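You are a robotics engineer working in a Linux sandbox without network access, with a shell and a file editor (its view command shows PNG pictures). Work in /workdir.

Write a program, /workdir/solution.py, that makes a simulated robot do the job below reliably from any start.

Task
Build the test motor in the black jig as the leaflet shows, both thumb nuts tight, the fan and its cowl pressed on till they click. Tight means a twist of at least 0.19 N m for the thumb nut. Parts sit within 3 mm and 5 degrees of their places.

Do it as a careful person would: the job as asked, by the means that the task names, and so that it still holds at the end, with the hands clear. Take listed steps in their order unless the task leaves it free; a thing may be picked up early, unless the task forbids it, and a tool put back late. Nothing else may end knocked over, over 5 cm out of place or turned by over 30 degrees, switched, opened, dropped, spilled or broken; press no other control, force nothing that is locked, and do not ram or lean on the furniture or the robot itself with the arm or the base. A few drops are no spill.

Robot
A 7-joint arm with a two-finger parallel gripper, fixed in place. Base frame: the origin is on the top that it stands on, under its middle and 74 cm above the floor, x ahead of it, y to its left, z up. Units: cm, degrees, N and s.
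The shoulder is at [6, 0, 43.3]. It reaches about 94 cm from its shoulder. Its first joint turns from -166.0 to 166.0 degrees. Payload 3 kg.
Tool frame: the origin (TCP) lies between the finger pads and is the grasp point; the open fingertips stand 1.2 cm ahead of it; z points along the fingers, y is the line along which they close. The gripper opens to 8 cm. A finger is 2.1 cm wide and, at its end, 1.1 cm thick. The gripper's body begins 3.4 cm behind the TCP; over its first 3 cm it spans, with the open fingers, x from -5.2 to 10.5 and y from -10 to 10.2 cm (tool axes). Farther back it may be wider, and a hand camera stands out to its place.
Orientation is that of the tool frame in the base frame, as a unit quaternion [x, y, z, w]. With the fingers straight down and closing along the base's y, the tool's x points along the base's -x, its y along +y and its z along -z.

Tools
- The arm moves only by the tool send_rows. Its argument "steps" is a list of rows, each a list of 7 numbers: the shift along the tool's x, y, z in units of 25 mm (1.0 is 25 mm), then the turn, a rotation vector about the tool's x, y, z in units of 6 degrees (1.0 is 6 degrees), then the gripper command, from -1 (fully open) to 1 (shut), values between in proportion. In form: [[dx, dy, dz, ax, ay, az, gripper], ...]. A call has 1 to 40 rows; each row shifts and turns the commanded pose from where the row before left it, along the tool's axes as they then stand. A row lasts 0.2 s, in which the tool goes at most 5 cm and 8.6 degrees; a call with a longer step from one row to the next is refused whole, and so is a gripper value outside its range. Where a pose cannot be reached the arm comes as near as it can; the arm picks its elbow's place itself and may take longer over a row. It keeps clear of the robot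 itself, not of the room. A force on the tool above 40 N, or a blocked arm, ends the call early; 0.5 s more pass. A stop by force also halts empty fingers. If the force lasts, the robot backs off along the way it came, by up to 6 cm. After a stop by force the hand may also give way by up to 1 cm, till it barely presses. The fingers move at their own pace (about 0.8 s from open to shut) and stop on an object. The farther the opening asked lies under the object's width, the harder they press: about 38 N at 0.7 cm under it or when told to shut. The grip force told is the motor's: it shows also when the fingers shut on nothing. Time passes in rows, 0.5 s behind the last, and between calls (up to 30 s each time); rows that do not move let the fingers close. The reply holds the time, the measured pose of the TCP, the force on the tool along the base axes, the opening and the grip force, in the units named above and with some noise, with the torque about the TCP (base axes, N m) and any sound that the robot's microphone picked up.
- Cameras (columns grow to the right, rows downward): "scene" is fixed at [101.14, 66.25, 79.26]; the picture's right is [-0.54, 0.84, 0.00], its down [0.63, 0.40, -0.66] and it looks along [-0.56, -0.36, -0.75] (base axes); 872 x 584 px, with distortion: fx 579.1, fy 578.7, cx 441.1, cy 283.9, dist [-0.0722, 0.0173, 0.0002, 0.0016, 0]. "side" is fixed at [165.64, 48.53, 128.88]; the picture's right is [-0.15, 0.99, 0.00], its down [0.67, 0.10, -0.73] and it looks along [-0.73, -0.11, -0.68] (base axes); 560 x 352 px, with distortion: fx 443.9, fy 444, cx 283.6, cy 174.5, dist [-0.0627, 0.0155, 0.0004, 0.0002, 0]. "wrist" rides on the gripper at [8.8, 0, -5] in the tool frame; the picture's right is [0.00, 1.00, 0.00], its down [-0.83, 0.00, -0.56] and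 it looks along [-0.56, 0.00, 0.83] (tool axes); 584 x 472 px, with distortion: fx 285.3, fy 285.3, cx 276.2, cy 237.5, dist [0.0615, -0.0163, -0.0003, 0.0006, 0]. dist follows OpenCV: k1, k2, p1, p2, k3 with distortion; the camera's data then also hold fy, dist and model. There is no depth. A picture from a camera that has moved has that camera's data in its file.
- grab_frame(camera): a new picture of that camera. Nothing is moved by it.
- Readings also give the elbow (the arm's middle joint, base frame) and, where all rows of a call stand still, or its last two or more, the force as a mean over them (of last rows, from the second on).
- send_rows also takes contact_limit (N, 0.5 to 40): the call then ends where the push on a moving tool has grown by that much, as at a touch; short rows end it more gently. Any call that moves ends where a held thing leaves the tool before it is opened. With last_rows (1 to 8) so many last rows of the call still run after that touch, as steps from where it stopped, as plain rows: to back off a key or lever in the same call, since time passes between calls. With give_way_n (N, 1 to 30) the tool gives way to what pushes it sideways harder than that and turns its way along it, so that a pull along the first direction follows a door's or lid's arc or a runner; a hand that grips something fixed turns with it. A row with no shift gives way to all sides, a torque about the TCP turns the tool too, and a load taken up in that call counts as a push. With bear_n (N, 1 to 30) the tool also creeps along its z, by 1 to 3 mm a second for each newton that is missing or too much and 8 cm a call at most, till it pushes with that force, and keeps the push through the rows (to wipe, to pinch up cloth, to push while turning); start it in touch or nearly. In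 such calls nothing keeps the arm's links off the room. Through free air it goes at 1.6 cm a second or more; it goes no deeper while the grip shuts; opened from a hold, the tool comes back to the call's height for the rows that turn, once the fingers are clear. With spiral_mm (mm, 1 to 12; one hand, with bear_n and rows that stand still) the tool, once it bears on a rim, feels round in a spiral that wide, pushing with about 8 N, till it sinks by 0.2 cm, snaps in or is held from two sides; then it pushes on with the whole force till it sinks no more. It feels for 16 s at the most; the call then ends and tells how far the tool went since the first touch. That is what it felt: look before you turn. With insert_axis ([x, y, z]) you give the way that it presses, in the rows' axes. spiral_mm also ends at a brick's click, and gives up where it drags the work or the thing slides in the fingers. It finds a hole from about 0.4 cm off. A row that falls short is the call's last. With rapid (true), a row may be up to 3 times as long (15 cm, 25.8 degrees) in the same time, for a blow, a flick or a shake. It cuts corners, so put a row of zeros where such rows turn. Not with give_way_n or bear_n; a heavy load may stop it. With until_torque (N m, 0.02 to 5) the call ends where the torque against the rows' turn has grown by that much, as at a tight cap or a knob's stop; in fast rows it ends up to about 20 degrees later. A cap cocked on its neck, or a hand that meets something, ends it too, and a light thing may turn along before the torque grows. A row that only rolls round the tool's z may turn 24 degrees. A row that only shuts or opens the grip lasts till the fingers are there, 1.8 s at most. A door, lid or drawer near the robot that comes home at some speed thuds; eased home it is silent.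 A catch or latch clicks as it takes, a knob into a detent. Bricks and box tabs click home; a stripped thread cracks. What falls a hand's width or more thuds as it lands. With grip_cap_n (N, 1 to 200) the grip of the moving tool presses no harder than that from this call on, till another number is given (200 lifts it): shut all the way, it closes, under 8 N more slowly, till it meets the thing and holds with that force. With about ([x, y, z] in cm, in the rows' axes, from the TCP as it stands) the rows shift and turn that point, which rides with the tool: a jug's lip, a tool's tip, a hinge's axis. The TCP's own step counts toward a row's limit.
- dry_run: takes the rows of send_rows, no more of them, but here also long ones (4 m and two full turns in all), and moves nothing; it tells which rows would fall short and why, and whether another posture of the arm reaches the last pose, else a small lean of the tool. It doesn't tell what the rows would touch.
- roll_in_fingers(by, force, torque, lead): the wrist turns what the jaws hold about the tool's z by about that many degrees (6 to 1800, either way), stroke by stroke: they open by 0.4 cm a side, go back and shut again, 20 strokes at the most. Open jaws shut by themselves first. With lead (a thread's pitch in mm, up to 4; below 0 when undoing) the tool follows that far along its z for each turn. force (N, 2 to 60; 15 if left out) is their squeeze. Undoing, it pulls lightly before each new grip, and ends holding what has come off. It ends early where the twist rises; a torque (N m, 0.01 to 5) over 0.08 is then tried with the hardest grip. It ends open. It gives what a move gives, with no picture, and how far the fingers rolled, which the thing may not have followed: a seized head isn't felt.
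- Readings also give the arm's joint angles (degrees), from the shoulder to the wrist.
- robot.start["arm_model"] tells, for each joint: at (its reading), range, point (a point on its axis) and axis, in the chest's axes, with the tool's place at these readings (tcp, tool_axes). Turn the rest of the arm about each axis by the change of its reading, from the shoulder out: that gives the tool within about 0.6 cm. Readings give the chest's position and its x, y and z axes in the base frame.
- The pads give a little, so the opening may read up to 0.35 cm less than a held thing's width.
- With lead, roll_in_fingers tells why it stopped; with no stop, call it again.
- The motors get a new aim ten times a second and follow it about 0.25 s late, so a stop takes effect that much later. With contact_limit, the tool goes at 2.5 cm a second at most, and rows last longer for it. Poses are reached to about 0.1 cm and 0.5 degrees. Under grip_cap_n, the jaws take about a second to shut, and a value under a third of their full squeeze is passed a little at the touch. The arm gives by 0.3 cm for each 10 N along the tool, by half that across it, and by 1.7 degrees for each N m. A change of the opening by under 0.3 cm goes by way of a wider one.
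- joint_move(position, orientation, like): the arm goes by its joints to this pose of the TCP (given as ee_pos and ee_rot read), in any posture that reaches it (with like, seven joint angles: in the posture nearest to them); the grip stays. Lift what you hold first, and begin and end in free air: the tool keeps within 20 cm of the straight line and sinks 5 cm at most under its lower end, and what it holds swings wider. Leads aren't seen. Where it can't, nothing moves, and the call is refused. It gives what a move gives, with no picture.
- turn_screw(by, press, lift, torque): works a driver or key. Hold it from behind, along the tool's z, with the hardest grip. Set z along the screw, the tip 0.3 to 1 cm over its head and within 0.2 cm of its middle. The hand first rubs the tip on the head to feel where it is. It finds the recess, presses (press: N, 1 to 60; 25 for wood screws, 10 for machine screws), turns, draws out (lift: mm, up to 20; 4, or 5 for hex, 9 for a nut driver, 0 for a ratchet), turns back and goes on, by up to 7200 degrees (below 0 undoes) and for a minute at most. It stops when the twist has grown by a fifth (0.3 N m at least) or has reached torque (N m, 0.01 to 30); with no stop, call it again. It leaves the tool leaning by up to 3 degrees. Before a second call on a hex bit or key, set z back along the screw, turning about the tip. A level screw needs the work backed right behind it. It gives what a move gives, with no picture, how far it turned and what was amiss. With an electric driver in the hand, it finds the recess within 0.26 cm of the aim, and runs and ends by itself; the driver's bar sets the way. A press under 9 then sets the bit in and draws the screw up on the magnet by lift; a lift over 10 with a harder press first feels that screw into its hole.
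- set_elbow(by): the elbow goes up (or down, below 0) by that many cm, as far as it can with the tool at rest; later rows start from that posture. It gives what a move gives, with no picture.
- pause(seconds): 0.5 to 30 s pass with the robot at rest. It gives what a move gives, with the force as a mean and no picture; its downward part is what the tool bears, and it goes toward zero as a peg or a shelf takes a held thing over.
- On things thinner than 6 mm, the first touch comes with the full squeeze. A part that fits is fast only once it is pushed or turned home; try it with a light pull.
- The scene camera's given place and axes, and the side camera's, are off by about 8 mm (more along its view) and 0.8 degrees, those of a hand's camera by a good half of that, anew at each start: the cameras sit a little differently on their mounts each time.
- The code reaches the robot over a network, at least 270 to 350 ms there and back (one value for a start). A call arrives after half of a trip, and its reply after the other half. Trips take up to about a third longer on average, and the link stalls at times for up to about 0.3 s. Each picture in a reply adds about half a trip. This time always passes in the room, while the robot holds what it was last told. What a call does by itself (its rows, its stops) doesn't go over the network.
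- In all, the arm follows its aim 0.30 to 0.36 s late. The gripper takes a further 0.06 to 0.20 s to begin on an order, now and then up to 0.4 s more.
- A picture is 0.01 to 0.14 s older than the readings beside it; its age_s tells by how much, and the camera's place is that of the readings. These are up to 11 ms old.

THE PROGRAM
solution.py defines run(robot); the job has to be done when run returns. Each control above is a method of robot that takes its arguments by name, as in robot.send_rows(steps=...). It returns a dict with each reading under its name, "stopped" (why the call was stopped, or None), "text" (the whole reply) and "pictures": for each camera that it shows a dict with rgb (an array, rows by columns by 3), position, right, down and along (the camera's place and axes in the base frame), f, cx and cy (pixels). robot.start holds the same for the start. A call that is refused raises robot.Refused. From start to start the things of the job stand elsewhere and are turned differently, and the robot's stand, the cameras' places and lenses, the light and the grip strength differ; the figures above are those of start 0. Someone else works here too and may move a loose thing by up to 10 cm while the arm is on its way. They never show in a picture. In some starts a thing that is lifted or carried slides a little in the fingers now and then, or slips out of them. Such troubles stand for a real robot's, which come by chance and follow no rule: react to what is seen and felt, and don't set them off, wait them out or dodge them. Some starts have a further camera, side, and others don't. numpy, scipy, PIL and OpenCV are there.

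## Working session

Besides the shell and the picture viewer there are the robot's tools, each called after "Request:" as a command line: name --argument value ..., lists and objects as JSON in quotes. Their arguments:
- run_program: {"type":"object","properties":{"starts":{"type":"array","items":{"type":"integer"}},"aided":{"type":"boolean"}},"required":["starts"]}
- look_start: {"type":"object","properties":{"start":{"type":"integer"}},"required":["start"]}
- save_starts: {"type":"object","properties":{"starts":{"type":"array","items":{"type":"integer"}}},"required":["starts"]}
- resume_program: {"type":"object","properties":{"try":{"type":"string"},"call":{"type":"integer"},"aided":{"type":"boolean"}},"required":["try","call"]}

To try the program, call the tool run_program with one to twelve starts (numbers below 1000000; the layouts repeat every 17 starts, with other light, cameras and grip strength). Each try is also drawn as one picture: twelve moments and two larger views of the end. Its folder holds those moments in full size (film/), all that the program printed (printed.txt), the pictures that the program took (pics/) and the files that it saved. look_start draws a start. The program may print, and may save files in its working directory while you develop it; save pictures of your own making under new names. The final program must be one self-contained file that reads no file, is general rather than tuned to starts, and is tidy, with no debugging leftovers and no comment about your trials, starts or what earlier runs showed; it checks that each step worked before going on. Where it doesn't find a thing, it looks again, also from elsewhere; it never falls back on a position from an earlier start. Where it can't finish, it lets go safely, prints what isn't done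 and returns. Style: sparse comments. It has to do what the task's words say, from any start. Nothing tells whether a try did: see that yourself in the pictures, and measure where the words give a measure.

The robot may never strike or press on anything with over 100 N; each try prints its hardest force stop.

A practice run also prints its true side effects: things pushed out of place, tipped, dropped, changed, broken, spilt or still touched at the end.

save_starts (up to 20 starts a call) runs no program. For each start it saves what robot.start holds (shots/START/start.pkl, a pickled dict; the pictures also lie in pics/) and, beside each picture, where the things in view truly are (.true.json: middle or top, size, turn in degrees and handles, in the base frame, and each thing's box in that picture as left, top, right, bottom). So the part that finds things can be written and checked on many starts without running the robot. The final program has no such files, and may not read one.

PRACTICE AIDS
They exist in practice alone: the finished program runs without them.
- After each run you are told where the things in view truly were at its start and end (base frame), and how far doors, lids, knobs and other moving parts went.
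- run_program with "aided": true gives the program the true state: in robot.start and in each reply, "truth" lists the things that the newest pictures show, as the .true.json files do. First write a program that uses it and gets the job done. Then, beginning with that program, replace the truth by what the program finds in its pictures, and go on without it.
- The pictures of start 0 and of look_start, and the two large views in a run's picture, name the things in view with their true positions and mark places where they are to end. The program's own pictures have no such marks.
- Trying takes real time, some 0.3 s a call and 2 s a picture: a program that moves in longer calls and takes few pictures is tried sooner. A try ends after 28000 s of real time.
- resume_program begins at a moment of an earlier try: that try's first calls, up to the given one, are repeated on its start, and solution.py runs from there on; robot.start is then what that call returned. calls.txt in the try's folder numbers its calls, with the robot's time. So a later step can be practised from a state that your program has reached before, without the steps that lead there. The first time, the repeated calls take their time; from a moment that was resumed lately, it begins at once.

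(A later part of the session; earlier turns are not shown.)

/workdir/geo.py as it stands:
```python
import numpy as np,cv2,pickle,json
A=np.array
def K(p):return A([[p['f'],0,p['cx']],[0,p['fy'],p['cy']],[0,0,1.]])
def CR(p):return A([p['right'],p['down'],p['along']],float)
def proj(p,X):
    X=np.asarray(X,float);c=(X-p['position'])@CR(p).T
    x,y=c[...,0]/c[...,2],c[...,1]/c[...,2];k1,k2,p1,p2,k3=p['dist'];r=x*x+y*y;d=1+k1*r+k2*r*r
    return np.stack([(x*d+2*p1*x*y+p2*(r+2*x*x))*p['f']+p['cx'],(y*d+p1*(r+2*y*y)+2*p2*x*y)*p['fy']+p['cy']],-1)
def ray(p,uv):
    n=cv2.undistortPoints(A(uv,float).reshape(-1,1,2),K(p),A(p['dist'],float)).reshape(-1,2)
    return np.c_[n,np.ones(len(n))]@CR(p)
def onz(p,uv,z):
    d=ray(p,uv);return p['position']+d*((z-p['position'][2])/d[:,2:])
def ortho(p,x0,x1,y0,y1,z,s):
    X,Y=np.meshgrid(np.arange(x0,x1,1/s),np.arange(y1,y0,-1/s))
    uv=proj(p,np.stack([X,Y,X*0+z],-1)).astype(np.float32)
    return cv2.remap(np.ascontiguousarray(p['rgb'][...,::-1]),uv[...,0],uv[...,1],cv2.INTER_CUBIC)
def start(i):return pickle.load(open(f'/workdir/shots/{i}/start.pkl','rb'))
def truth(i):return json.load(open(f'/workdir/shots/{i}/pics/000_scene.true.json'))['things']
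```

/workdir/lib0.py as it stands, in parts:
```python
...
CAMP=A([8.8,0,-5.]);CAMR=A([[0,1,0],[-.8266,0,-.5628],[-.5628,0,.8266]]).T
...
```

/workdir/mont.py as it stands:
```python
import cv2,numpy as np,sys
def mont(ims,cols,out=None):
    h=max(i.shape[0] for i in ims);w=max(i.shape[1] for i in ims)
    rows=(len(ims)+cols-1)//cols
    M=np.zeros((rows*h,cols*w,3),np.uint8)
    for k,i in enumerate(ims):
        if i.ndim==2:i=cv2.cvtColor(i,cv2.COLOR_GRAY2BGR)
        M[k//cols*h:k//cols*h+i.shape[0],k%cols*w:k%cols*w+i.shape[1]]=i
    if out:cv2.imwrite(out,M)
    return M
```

Request:
run_program --starts '[15]'

```text
start 15: the program ran to its end; ended at 126 s after 65 calls; force stops 0; side effects: none; picture: runs/006_start15/film.png
truly, at the start (base frame, cm): front end shield middle [30.2, 46.6, 4.7], turned 86.0 degrees; ball bearing middle [34.7, 11.0, 0.6], turned 113.0 degrees; wound stator middle [21.1, 39.4, 2.5], turned 100.0 degrees; motor rotor middle [23.1, 29.4, 5.7], turned 141.0 degrees; ball bearing middle [24.4, 23.2, 0.6], turned -169.0 degrees; housing ring middle [39.0, 17.1, 3.1], turned 39.0 degrees; rear end shield middle [65.7, 48.6, 0.8], turned -69.0 degrees; thumb nut middle [39.2, 40.5, 1.5], turned 4.0 degrees; thumb nut middle [55.6, 59.5, 1.5], turned -130.0 degrees; cooling fan middle [49.0, 58.1, 1.0], turned -125.0 degrees; fan cowl middle [39.8, 62.6, 1.5], turned 107.0 degrees
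truly, at the end (base frame, cm): front end shield middle [30.2, 46.6, 4.7], turned 86.0 degrees; ball bearing middle [34.7, 11.0, 0.6], turned 113.0 degrees; wound stator middle [21.1, 39.4, 2.5], turned 100.0 degrees; motor rotor middle [23.1, 29.4, 5.7], turned 141.0 degrees; ball bearing middle [24.4, 23.2, 0.6], turned -169.0 degrees; housing ring middle [39.0, 17.1, 3.1], turned 39.0 degrees; rear end shield middle [65.7, 48.6, 0.8], turned -69.0 degrees; thumb nut middle [39.2, 40.5, 1.5], turned 4.0 degrees; thumb nut middle [55.6, 59.5, 1.5], turned -130.0 degrees; cooling fan middle [49.0, 58.1, 1.0], turned -125.0 degrees; fan cowl middle [39.8, 62.6, 1.5], turned 107.0 degrees
 ] [-0.21 -0.08  0.33]
   cam [ 8.59 -0.04 -4.85] [-5.622e-01 -6.000e-04  8.271e-01] 0.09
move [-0.04 -0.27 -0.08] [-0.21  0.2   0.04] [ 28.7  37.2  15.2 113.1 -10.1  61.7   7.5]
  pause [-0.02 -0.26 -0.08] [-0.08  0.25  0.11]
  pause [-0.02 -0.26 -0.08] [-0.08  0.25  0.11]
  corr [ 0.05  0.13 -0.16] [ 0.09 -0.22 -0.37]
  corr [0.19 0.07 0.13] [-0.2   0.24  0.18]
   cam [ 8.63 -0.03 -5.01] [-0.5655  0.0011  0.8247] 0.096
move [-0.06  0.04  0.13] [ 0.25 -0.26 -0.2 ] [ 24.7  25.3  17.7 138.  -36.4  27.6 -24.8]
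  pause [-0.07  0.04  0.12] [ 0.25 -0.25 -0.04]
  pause [-0.07  0.04  0.12] [ 0.25 -0.25 -0.04]
  corr [-0.02 -0.04 -0.08] [ 0.25 -0.25 -0.04]
  corr [-0.01 -0.03 -0.09] [-0.04  0.29 -0.09]
   cam [ 8.67 -0.05 -5.07] [-5.628e-01  6.000e-04  8.267e-01] 0.072
move [ 0.1   0.1  -0.14] [-0.36  0.15  0.22] [ 23.   25.1  18.8 139.5 -49.1  24.  -46.7]
   cam [ 8.66  0.09 -5.17] [-0.5632 -0.0014  0.8263] 0.08
move [-0.06 -0.04  0.12] [ 0.02 -0.21 -0.14] [ 27.6  24.1  13.4 139.9   5.7  22.8  45.1]
   cam [ 8.58  0.   -5.14] [-0.5611  0.0024  0.8277] 0.072
move [-0.01 -0.1   0.01] [ 0.13 -0.05  0.03] [ 29.7  23.4  12.3 143.2  20.5  15.   68. ]
   cam [ 8.58  0.06 -5.07] [-5.621e-01 -8.000e-04  8.271e-01] 0.083
move [-0.08 -0.02  0.11] [0.34 0.06 0.23] [ 52.8  21.5 -12.7 160.  -18.6 -17.1  16.9]
   cam [ 8.52 -0.06 -5.05] [-0.5613 -0.0018  0.8276] 0.09
move [ 0.23  0.01 -0.15] [-0.19  0.02 -0.36] [108.3  36.4 -46.1 139.6  30.7  23.1  85. ]
   cam [ 8.54 -0.04 -5.19] [-0.564   0.0012  0.8257] 0.096
move [-4.49  4.82 -0.02] [1.0000e-01 2.9000e-01 1.0756e+02] [126.6  93.3 -79.5 127.2  85.7  91.  118.7]
   cam [ 8.67  0.22 -5.09] [-5.626e-01  2.000e-04  8.268e-01] 0.077
every row is in reach
[34.8   0.19 17.93] [ 106.8   49.8  -85.   165.4   80.    54.6 -202.1]
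every row is in reach
[35.13 -0.09 17.89] [  86.2   43.7  -84.3  158.6   72.3   70.8 -182.7]
every row is in reach
[26.88 26.99 20.17] [ 148.4   43.8  -87.8  157.1   72.3   57.2 -171.2]
every row is in reach
[33.31 -9.99 20.21] [  88.3   34.3  -96.3  165.4   62.8   48.2 -187.1]
[90.68 56.5  91.49]
[69.18 46.68 57.33] [ 81.3  58.8 -89.7  67.1  72.9  74.  -24.6]
[69.05 46.58 56.78] [ 47.5  59.3 -67.7  21.1  67.1  97.4 -54.1]
[69.06 46.59 56.82] [ 49.9  57.  -61.4  24.8  56.4  95.1 -31.2]
[69.02 46.46 56.83] [ 48.6  57.4 -60.4  22.9  56.1  95.7 -31. ]
[69.39 46.55 53.61] [ 91.2  43.7 -69.4  90.7  78.3  26.5  45.4]
[69.26 46.87 53.75] [  95.7   98.3 -103.8   92.8  164.    26.9  -46.1]
8 8.0
5.6 5.58
2.6 2.6
0 0.0
```

```bash
cd /workdir; head -8 runs/006_start15/printed.txt; python3 - <<'E'
from geo import *;from mont import *
from lib0 import CAMR,Rot
import glob
for f in sorted(glob.glob('runs/005_start15/p*_*.pkl'))[:14]+sorted(glob.glob('runs/006_start15/f*.pkl')):
    d=pickle.load(open(f,'rb'));p=d['pic']
    print(f[-9:],np.round(d['R'].T@(p['position']-d['p']),2),np.round(Rot.from_matrix(d['R'].T@CR(p).T@CAMR.T).as_rotvec(degrees=True),2))
for i in list(range(8))+[15]:
    d=start(i);p=d['pictures']['wrist'];R=Rot.from_quat(d['ee_rot']).as_matrix()
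    print(i,np.round(R.T@(p['position']-d['ee_pos']),2),np.round(Rot.from_matrix(R.T@CR(p).T@CAMR.T).as_rotvec(degrees=True),2))
L=lambda n:pickle.load(open(f'runs/006_start15/{n}.pkl','rb'))
ims=[]
for k in range(6):
    d=L(f'h{k}');u=proj(d['pic'],d['p']-d['R'][:,2]*6).astype(int);im=d['pic']['rgb'][...,::-1]
    ims.append(cv2.warpAffine(im,A([[1.2,0,290-1.2*u[0]],[0,1.2,235-1.2*u[1]]]),(584,472),flags=cv2.INTER_CUBIC))
ims+=[L(n)['pic']['rgb'][...,::-1] for n in ('s0','s1','s2','s3','f5.6','f2.6')]
mont(ims,3,'v/a.png')
E
```

```text
move [-0.26  0.12 -0.08] [-0.36 -0.02 -0.08] [ 30.4  22.4  10.3 145.8 -18.7  13.1  15.3]
  pause [-0.24  0.07 -0.07] [-0.17 -0.19 -0.18]
  pause [-0.24  0.07 -0.07] [-0.17 -0.19 -0.18]
  corr [ 0.1  -0.02 -0.04] [ 0.17  0.19 -0.18]
  corr [ 0.   -0.01  0.1 ] [-0.21 -0.08  0.33]
   cam [ 8.59 -0.04 -4.85] [-5.622e-01 -6.000e-04  8.271e-01] 0.09
move [-0.04 -0.27 -0.08] [-0.21  0.2   0.04] [ 28.7  37.2  15.2 113.1 -10.1  61.7   7.5]
  pause [-0.02 -0.26 -0.08] [-0.08  0.25  0.11]
/p0_0.pkl [ 8.6  -0.04 -5.22] [ 0.   -0.11 -0.04]
/p0_1.pkl [ 8.68 -0.2  -5.08] [-0.17  0.11  0.03]
/p0_2.pkl [ 8.59 -0.24 -5.14] [ 0.09 -0.   -0.06]
p10_0.pkl [ 8.61 -0.23 -4.94] [ 0.01 -0.08 -0.  ]
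p10_1.pkl [ 8.53  0.03 -5.07] [ 0.04 -0.06 -0.02]
p10_2.pkl [ 8.68 -0.14 -5.1 ] [-0.08  0.03  0.1 ]
p11_0.pkl [ 8.55 -0.21 -5.  ] [-0.06  0.12  0.02]
p11_1.pkl [ 8.85 -0.25 -5.12] [-0.02 -0.12 -0.  ]
p11_2.pkl [ 8.62 -0.08 -4.9 ] [-0.09  0.09 -0.03]
/p1_0.pkl [ 8.68 -0.1  -4.97] [ 0.05 -0.04  0.05]
/p1_1.pkl [ 8.71 -0.07 -4.99] [ 0.05 -0.02  0.17]
/p2_0.pkl [ 8.63 -0.1  -5.08] [ 0.07  0.12 -0.1 ]
/p2_1.pkl [ 8.67 -0.07 -5.06] [-0.09  0.03  0.18]
/p3_0.pkl [ 8.62 -0.14 -5.06] [-0.01  0.1  -0.12]
15/f0.pkl [ 8.51 -0.07 -5.1 ] [-0.02  0.14  0.06]
/f2.6.pkl [ 8.52 -0.07 -5.1 ] [-0.02  0.14  0.06]
/f5.6.pkl [ 8.51 -0.07 -5.1 ] [-0.02  0.14  0.06]
15/f8.pkl [ 8.51 -0.07 -5.1 ] [-0.02  0.14  0.06]
0 [ 8.68 -0.03 -4.99] [ 0.14  0.   -0.  ]
1 [ 8.5   0.07 -5.18] [-0.    0.07  0.17]
2 [ 8.76  0.05 -5.01] [-0.01 -0.04 -0.01]
3 [ 8.38  0.05 -5.06] [-0.03  0.01 -0.1 ]
4 [ 8.55  0.08 -5.1 ] [ 0.01 -0.16 -0.1 ]
5 [ 8.57 -0.04 -5.17] [-0.01  0.07 -0.01]
6 [ 8.37 -0.07 -5.16] [ 0.21  0.02 -0.02]
7 [ 8.41  0.22 -5.08] [-0.01 -0.06  0.05]
15 [ 8.55 -0.17 -5.03] [ 0.1 -0.  -0. ]
```

View /workdir/v/a.png

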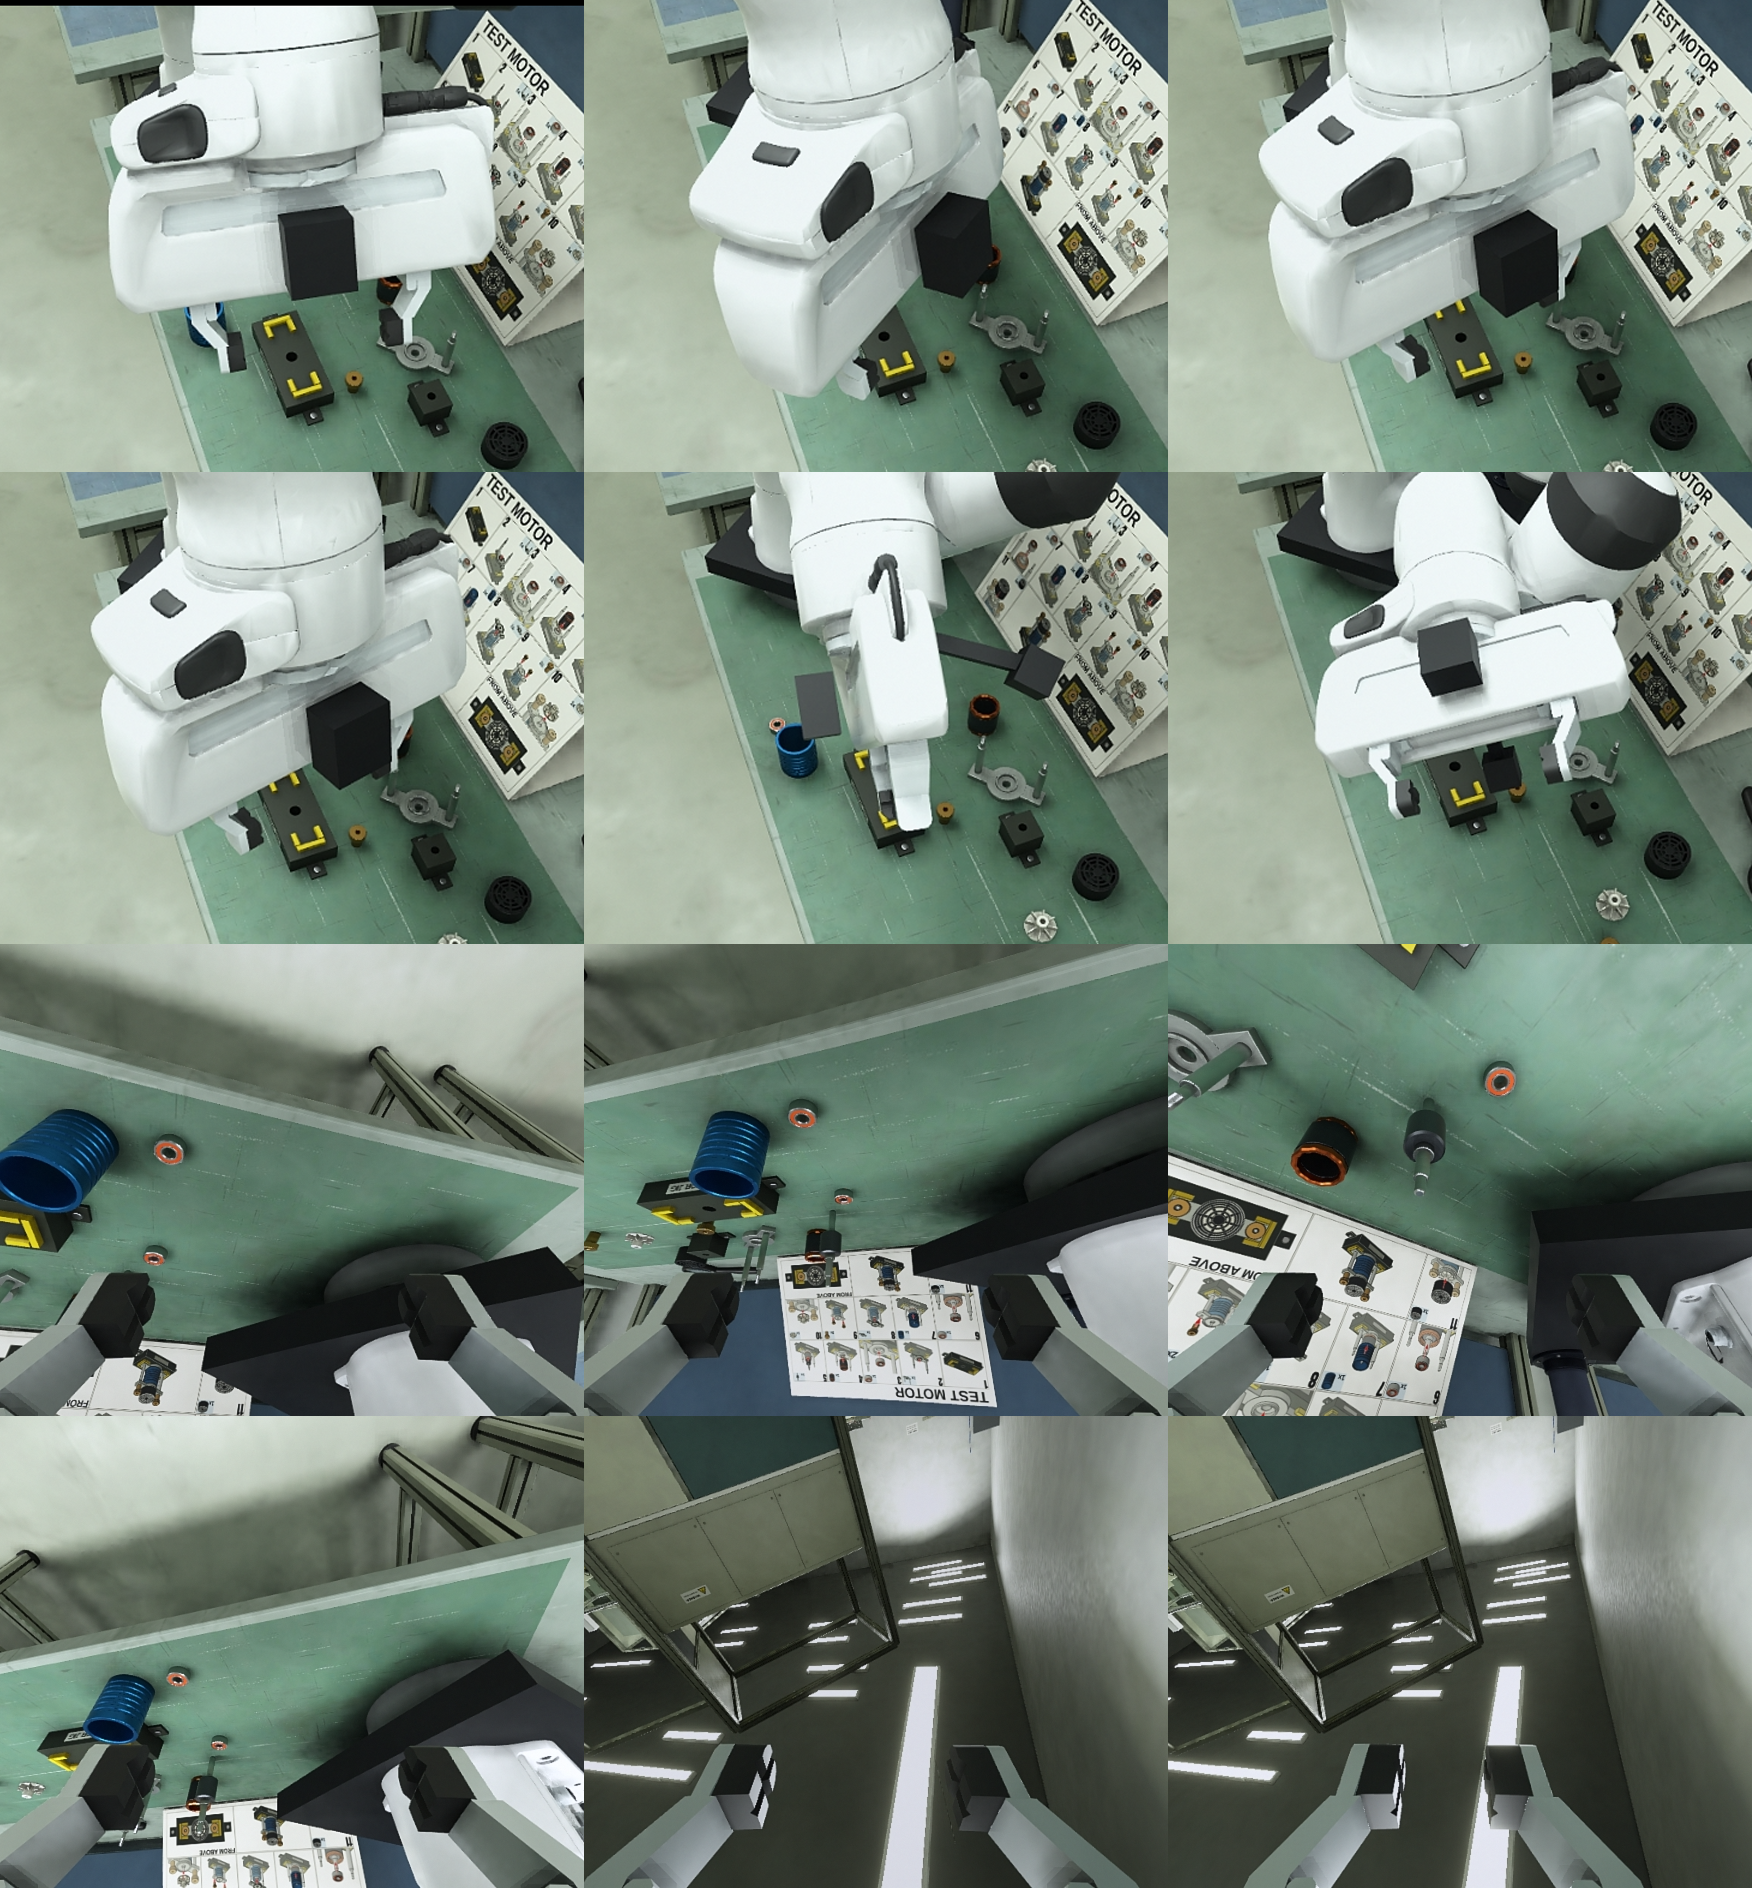

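```bash
cd /workdir; python3 - <<'E'
from geo import *;from mont import *
L=lambda n:pickle.load(open(f'runs/006_start15/{n}.pkl','rb'))
ims=[]
def rect(p,c,yaw,z,W,H,s):
    u,v=np.meshgrid(np.arange(-W,W,1/s),np.arange(H,-H,-1/s));a=np.radians(yaw)
    X=np.stack([c[0]+u*np.cos(a)-v*np.sin(a),c[1]+u*np.sin(a)+v*np.cos(a),u*0+z],-1)
    uv=proj(p,X).astype(np.float32)
    im=cv2.remap(np.ascontiguousarray(p['rgb'][...,::-1]),uv[...,0],uv[...,1],cv2.INTER_CUBIC)
    im=(255*(im/255)**.7).astype(np.uint8)
    for k in range(-W,W):cv2.line(im,((k+W)*s,0),((k+W)*s,12 if k%5 else 25),(0,0,255))
    for k in range(-H,H):cv2.line(im,(0,(k+H)*s),(12 if k%5 else 25,(k+H)*s),(0,0,255))
    return im
for k in (0,1,3,5,6,7):
    ims.append(rect(L(f'j{k}')['pic'],(39,31.5),43,3,10,5,40))
mont(ims,2,'v/a.png')
E
```

```text
(no output)
```

View /workdir/v/a.png

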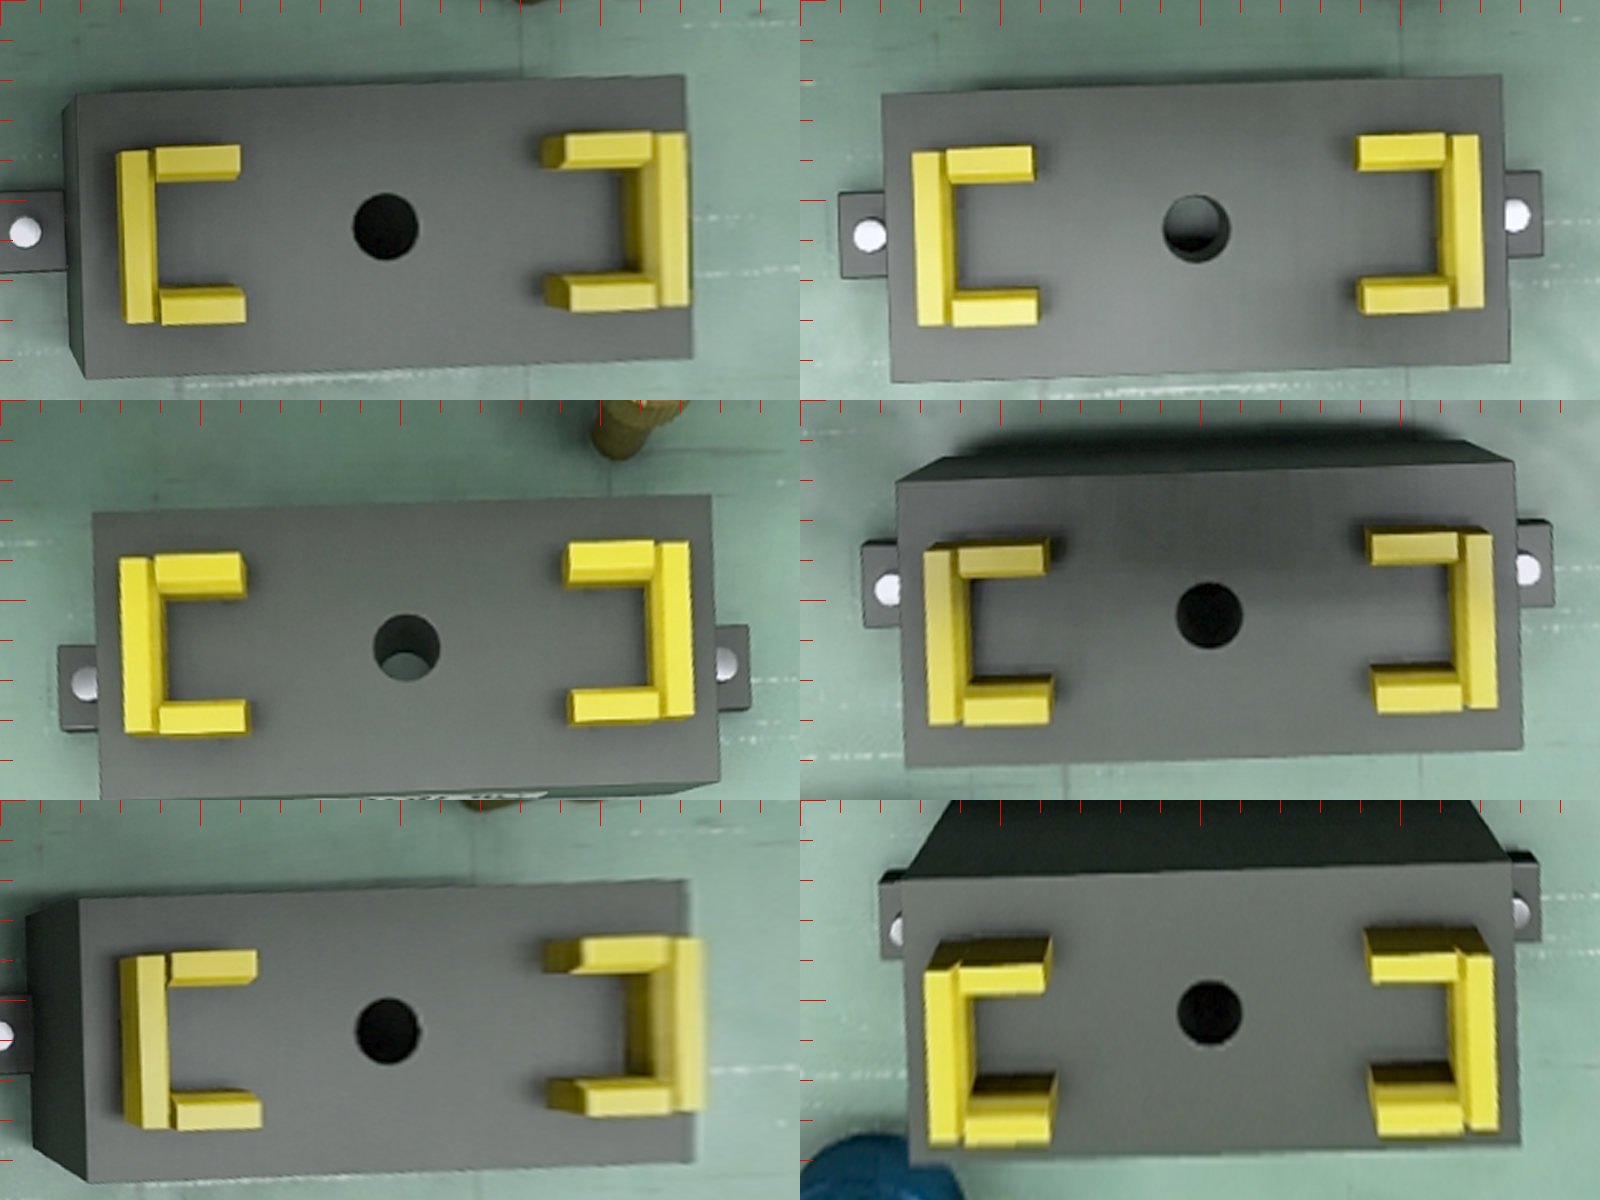

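```bash
cd /workdir; cat > fit0.py <<'E'
from geo import *
from scipy.spatial.transform import Rotation as Rot
from scipy.optimize import least_squares
from lib0 import CAMR,CAMP
def seg(a,b,step=.25):
    a,b=A(a,float),A(b,float);n=max(2,int(np.linalg.norm(b-a)/step));t=(np.arange(n)+.5)/n
    return np.c_[a+t[:,None]*(b-a),np.tile((b-a)/np.linalg.norm(b-a),(n,1))]
def circ(r,z,n=32,cx=0,cy=0):
    t=np.arange(n)*2*np.pi/n
    return np.c_[cx+r*np.cos(t),cy+r*np.sin(t),t*0+z,-np.sin(t),np.cos(t),t*0]
def samp(img,uv):
    uv=uv.astype(np.float32);s=uv.shape[:-1]
    from scipy.ndimage import map_coordinates
    return np.stack([map_coordinates(img[...,c],[uv[...,1],uv[...,0]],order=1,mode='nearest') for c in range(3)],-1)
def edges(p,E,w=3):
    u=proj(p,E[:,:3]);t=proj(p,E[:,:3]+.01*E[:,3:6])-u;t/=np.linalg.norm(t,axis=1)[:,None];n=np.c_[-t[:,1],t[:,0]]
    s=np.arange(-w-1,w+1.01,.25)
    if 'img' not in p:p['img']=cv2.GaussianBlur(p['rgb'].astype(np.float32),(0,0),.6)
    pr=sum(samp(p['img'],u[:,None]+s[None,:,None]*n[:,None]+k*t[:,None]) for k in(-1,0,1))/3
    g=np.linalg.norm(pr[:,4:]-pr[:,:-4],axis=2);s=s[2:-2]
    pk=np.zeros_like(g,bool);pk[:,1:-1]=(g[:,1:-1]>=g[:,:-2])&(g[:,1:-1]>g[:,2:])
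    i=np.argmax(g*pk*np.exp(-.5*(s/w*1.3)**2),1).clip(1,len(s)-2);k=np.arange(len(E))
    a,b,c=g[k,i-1],g[k,i],g[k,i+1];off=s[i]+.25*np.clip(.5*(a-c)/np.minimum(a-2*b+c,-1e-6),-1,1)
    ok=pk[k,i]&(b>4)&(u[:,0]>4)&(u[:,1]>4)&(u[:,0]<p['rgb'].shape[1]-5)&(u[:,1]<p['rgb'].shape[0]-5)
    return u+off[:,None]*n,n,ok*np.minimum(b/15,1)
def moved(p,x):
    q=dict(p);R=CR(p).T;q['position']=p['position']+R@x[:3];R=R@Rot.from_rotvec(x[3:6],degrees=True).as_matrix()
    q['right'],q['down'],q['along']=R.T;return q
def place(E,x,y,yaw,z=0):
    R=Rot.from_euler('z',yaw,degrees=True).as_matrix();return np.c_[E[:,:3]@R.T+[x,y,z],E[:,3:6]@R.T]
def jig(L,W,H,r):
    return np.vstack([seg([-L,-W,H],[L,-W,H]),seg([-L,W,H],[L,W,H]),seg([-L,-W,H],[-L,W,H]),seg([L,-W,H],[L,W,H]),circ(r,H)])[:] if 0 else np.vstack([np.c_[np.linspace(-L+.2,L-.2,50),np.full(50,s*W),np.full(50,H),np.ones(50),np.zeros((50,2))] for s in(-1,1)]+[np.c_[np.full(24,s*L),np.linspace(-W+.2,W-.2,24),np.full(24,H),np.zeros(24),np.ones(24),np.zeros(24)] for s in(-1,1)]+[circ(r,H)])
def solve(f,x0,ws=(8,5,3,2,1.5),prior=None,verbose=False):
    x=A(x0,float)
    for w in ws:
        M=[edges(p,E,w) for p,E in f(x)]
        def res(x):
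            r=[((proj(p,E[:,:3])-u)*n).sum(1)*k for (p,E),(u,n,k) in zip(f(x),M)]
            if prior:r.append(prior(x))
            return np.concatenate(r)
        s=least_squares(res,x,loss='cauchy',f_scale=w*.2,x_scale='jac');x=s.x
    return x,np.median(abs(s.fun[s.fun!=0]))*1.48
E
cat > t1.py <<'E'
from fit0 import *
np.set_printoptions(precision=3,suppress=True,linewidth=150)
D=[pickle.load(open(f'runs/006_start15/j{k}.pkl','rb')) for k in range(8)]+[pickle.load(open(f'runs/005_start15/p11_{k}.pkl','rb')) for k in range(3)]
P=[d['pic'] for d in D]
for p in P: edges(p,jig(7,3,3,1))
def f(x):return [(moved(p,x[:6]),place(jig(*x[9:13]),*x[6:9])) for p in P]
x,e=solve(f,[0]*6+[39.3,31.1,45,7.7,3.55,3,.82],ws=(14,10,8,5,3,3,2));print(x,e)
for d in D:
    p=moved(d['pic'],x[:6])
    y,e=solve(lambda y:[(moved(p,y),place(jig(*x[9:13]),*x[6:9]))],[0]*6,ws=(4,3,2,1.5))
    y2,e2=solve(lambda y:[(p,place(jig(*x[9:13]),*(x[6:9]+[y[0],y[1],y[3]]),y[2]))],[0]*4,ws=(4,3,2,1.5))
    print(y,round(e,2),y2,round(e2,2),d['pic']['position']-d['p']-d['R']@[8.62,-.08,-5.07])
E
python3 t1.py
```

```text
[ 0.342  0.301  0.632 -0.202 -1.279  1.307 39.625 31.04  43.22   7.533  3.494  3.079  0.815] 0.5594868316387059
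[-0.32  -0.059 -0.103 -0.547  0.825  0.193] 0.26 [-0.06   0.025 -0.142 -0.161] 0.4 [-0.007  0.054 -0.223]
[-0.41  -0.098 -0.07   0.024  1.238  0.289] 0.32 [ 0.083  0.077 -0.037  0.196] 0.36 [-0.066  0.012 -0.047]
[-0.116  0.055  0.028  0.104  0.206  0.061] 0.16 [-0.04  -0.034  0.02   0.028] 0.17 [-0.021 -0.053  0.012]
[-0.087  0.156 -0.019  0.529  0.274  0.109] 0.29 [-0.     0.017 -0.014  0.053] 0.32 [-0.106 -0.132  0.11 ]
[-0.17  -0.001  0.041 -0.055  0.413  0.055] 0.1 [-0.031  0.041  0.035 -0.009] 0.14 [0.067 0.071 0.067]
[-0.148  0.028 -0.025  0.086  0.425  0.115] 0.22 [ 0.006 -0.008 -0.024  0.077] 0.3 [ 0.127  0.068 -0.008]
[ 0.186 -0.035  0.015 -0.056 -0.281 -0.458] 0.23 [ 0.055 -0.059  0.004 -0.097] 0.23 [0.055 0.086 0.006]
[ 0.099  0.066 -0.04   0.266 -0.248 -0.371] 0.26 [ 0.03  -0.01   0.01  -0.442] 0.3 [ 0.057 -0.005  0.134]
[-0.143 -0.125 -0.136 -0.213  0.621  0.162] 0.37 [ 0.111  0.072 -0.058 -0.134] 0.35 [ 0.139 -0.049 -0.073]
[-0.263  0.083  0.061  0.313  1.133  0.266] 0.31 [ 0.028 -0.028  0.096  0.112] 0.41 [-0.003 -0.24   0.159]
[ 0.118 -0.061 -0.006 -0.254 -0.306 -0.548] 0.13 [ 0.017 -0.002 -0.029 -0.033] 0.22 [ 0.049  0.046 -0.155]
```

```bash
cd /workdir; cat >> fit0.py <<'E'
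def overlay(p,E,c=None,r=None,size=560):
    u=proj(p,E[:,:3])
    if c is None: c=(u.max(0)+u.min(0))/2;r=(u.max(0)-u.min(0)).max()/2*1.15
    s=size/2/r
    im=cv2.warpAffine(np.ascontiguousarray(p['rgb'][...,::-1]),A([[s,0,size/2-s*c[0]],[0,s,size/2-s*c[1]]]),(size,size),flags=cv2.INTER_CUBIC)
    im=(255*(im/255)**.7).astype(np.uint8)
    for v in (u-c)*s+size/2: cv2.circle(im,(int(v[0]*16),int(v[1]*16)),14,(255,0,255),-1,cv2.LINE_AA,4)
    return im
E
cat > t1.py <<'E'
from fit0 import *
from mont import *
np.set_printoptions(precision=3,suppress=True,linewidth=150)
D=[pickle.load(open(f'runs/006_start15/j{k}.pkl','rb')) for k in range(8)]+[pickle.load(open(f'runs/005_start15/p11_{k}.pkl','rb')) for k in range(3)]
P=[d['pic'] for d in D]
Y=[]
for p in P:
    best=None
    for dx,dy in((0,0),(.3,0),(-.3,0),(0,.3),(0,-.3)):
        y,e=solve(lambda y:[(p,place(jig(7.7,3.55,3,.82),*y[:3],y[3]))],[39.5+dx,31.1+dy,44.5,0],ws=(10,8,5,3))
        if best is None or e<best[1]:best=y,e
    y,e=best
    z,e=solve(lambda z:[(moved(p,z),place(jig(7.7,3.55,3,.82),*y[:3],y[3]))],[0]*6,ws=(4,3,2))
    print(y,z,e);Y.append((moved(p,z),place(jig(7.7,3.55,3,.82),*y[:3],y[3])))
mont([overlay(*y) for y in Y[:9]],3,'v/a.png')
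# free pose per view, shared shape
def f(x):return [(moved(q,x[2+6*i:8+6*i]),place(jig(7.7,x[0],3,x[1]),*c)) for i,(q,c) in enumerate(zip(P2,C))]
E
python3 t1.py
```

```text
[39.234 30.8   44.912 -0.02 ] [-0.176 -0.345  0.014 -1.116  0.558  0.069] 0.34946268767572003
[39.404 30.902 44.845  0.241] [-0.276 -0.174  0.02  -0.496  0.821 -0.049] 0.5028015274299582
[39.758 31.429 44.742 -0.819] [ 0.063 -0.081  0.019 -0.229 -0.16   0.038] 0.10175071718554417
[39.938 30.702 44.871  0.148] [ 0.14   0.408  0.021  1.346 -0.402 -0.101] 0.30798262888949907
[39.198 31.229 44.805  0.197] [-0.068  0.12  -0.021  0.364  0.216  0.103] 0.13758865754007713
[39.382 31.421 44.804  0.152] [ 0.085  0.174 -0.022  0.546 -0.244 -0.034] 0.28686626516548347
[39.346 30.77  44.992  0.004] [ 0.048 -0.148  0.018 -0.476 -0.11  -0.255] 0.2786480570895514
[39.451 31.389 44.768 -0.066] [ 0.15   0.122 -0.034  0.356 -0.378 -0.075] 0.23885895876606741
[39.46  30.749 44.976  0.091] [-0.172 -0.191 -0.003 -0.715  0.626  0.115] 0.4516699545682269
[39.913 31.249 44.789  0.54 ] [ 0.07  -0.092  0.027 -0.244 -0.275 -0.06 ] 0.32680186670385813
[39.353 30.739 45.006 -0.049] [ 0.016 -0.157  0.032 -0.619 -0.031 -0.177] 0.24039490817293324
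```

View /workdir/v/a.png

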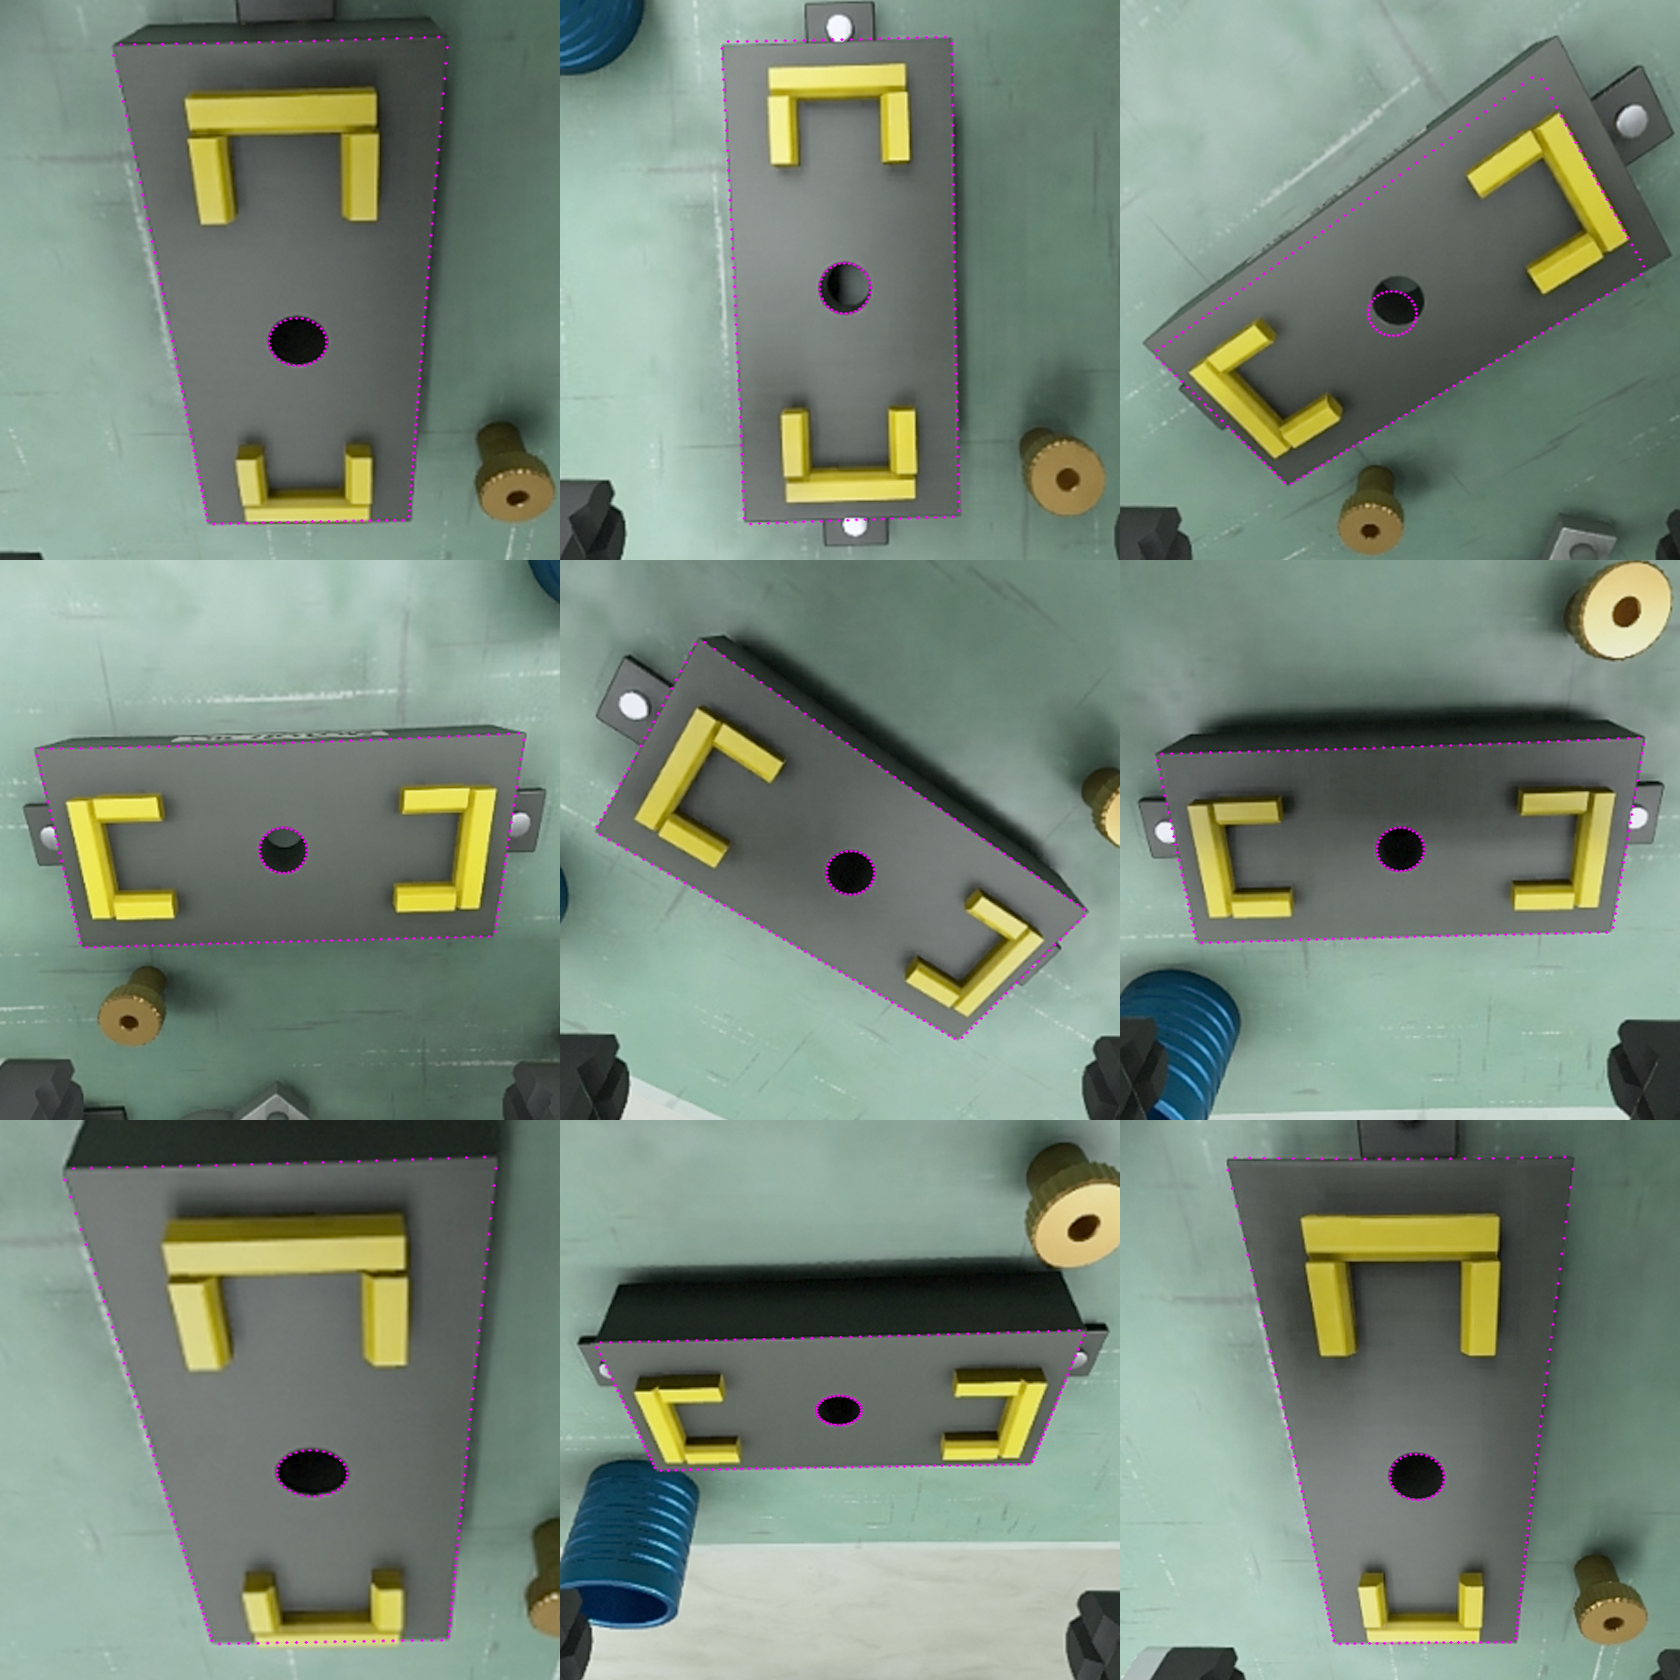

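```bash
cd /workdir; cat > t1.py <<'E'
from fit0 import *
from mont import *
np.set_printoptions(precision=3,suppress=True,linewidth=150)
D=[pickle.load(open(f'runs/006_start15/j{k}.pkl','rb')) for k in range(8)]+[pickle.load(open(f'runs/005_start15/p11_{k}.pkl','rb')) for k in range(3)]
P=[d['pic'] for d in D]
for p in P: edges(p,jig(7,3,3,1))
def J(*a):
    E=jig(*a);return E[(abs(abs(E[:,0])-a[0])>1e-6)|(jig(7.7,3.55,3,.8)[:,1]**2>2.3**2)]
def f(x):return [(moved(p,x[:6]),place(J(*x[9:13]),*x[6:9])) for p in P]
x,e=solve(lambda x:f(np.r_[x,7.7,3.55,3,.82]),[0.1,.3,0]+[0]*3+[39.5,31.1,44.85],ws=(8,5,3));print(x,e)
x,e=solve(f,np.r_[x,7.7,3.55,3,.82],ws=(5,3,3,2));print(x,e)
for d in D:
    p=moved(d['pic'],x[:6])
    y,e=solve(lambda y:[(moved(p,y),place(J(*x[9:13]),*x[6:9]))],[0]*6,ws=(4,3,2,1.5))
    y2,e2=solve(lambda y:[(p,place(J(*x[9:13]),*(x[6:9]+[y[0],y[1],y[3]]),y[2]))],[0]*4,ws=(4,3,2,1.5))
    print(y,round(e,2),y2,round(e2,2),d['pic']['position']-d['p']-d['R']@[8.62,-.08,-5.07])
E
python3 t1.py
```

```text
[ 0.35   0.265  0.426 -0.25  -1.331  1.802 39.641 31.027 42.79 ] 0.6433759702373782
[ 0.332  0.328  0.671 -0.105 -1.243  1.318 39.621 31.041 43.233  7.517  3.485  3.082  0.812] 0.5418043211145493
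[-0.222 -0.025 -0.079 -0.439  0.506  0.046] 0.26 [-0.103 -0.004 -0.09  -0.133] 0.25 [-0.007  0.054 -0.223]
[-0.438 -0.143 -0.045 -0.12   1.319  0.256] 0.31 [ 0.077  0.077 -0.007  0.179] 0.3 [-0.066  0.012 -0.047]
[-0.117  0.019  0.031 -0.023  0.207  0.048] 0.14 [-0.046 -0.041  0.014 -0.008] 0.14 [-0.021 -0.053  0.012]
[-0.078  0.083 -0.007  0.289  0.244  0.086] 0.27 [-0.002  0.005  0.003  0.056] 0.27 [-0.106 -0.132  0.11 ]
[-0.164 -0.027  0.041 -0.144  0.388  0.04 ] 0.07 [-0.031  0.047  0.039  0.006] 0.11 [0.067 0.071 0.067]
[-0.139  0.008 -0.03   0.02   0.382  0.095] 0.19 [ 0.017 -0.    -0.029  0.069] 0.25 [ 0.127  0.068 -0.008]
[ 0.183 -0.061  0.025 -0.164 -0.285 -0.447] 0.2 [ 0.036 -0.069  0.006 -0.054] 0.2 [0.055 0.086 0.006]
[ 0.108  0.075 -0.068  0.271 -0.287 -0.387] 0.26 [ 0.001 -0.009  0.022 -0.484] 0.29 [ 0.057 -0.005  0.134]
[-0.027 -0.112 -0.084 -0.136  0.159 -0.112] 0.28 [ 0.085  0.062 -0.02  -0.154] 0.3 [ 0.139 -0.049 -0.073]
[-0.347  0.103  0.062  0.402  1.438  0.333] 0.34 [ 0.014 -0.023  0.15   0.099] 0.37 [-0.003 -0.24   0.159]
[ 0.127 -0.094 -0.01  -0.372 -0.336 -0.583] 0.16 [ 0.01  -0.006 -0.026  0.017] 0.2 [ 0.049  0.046 -0.155]
```

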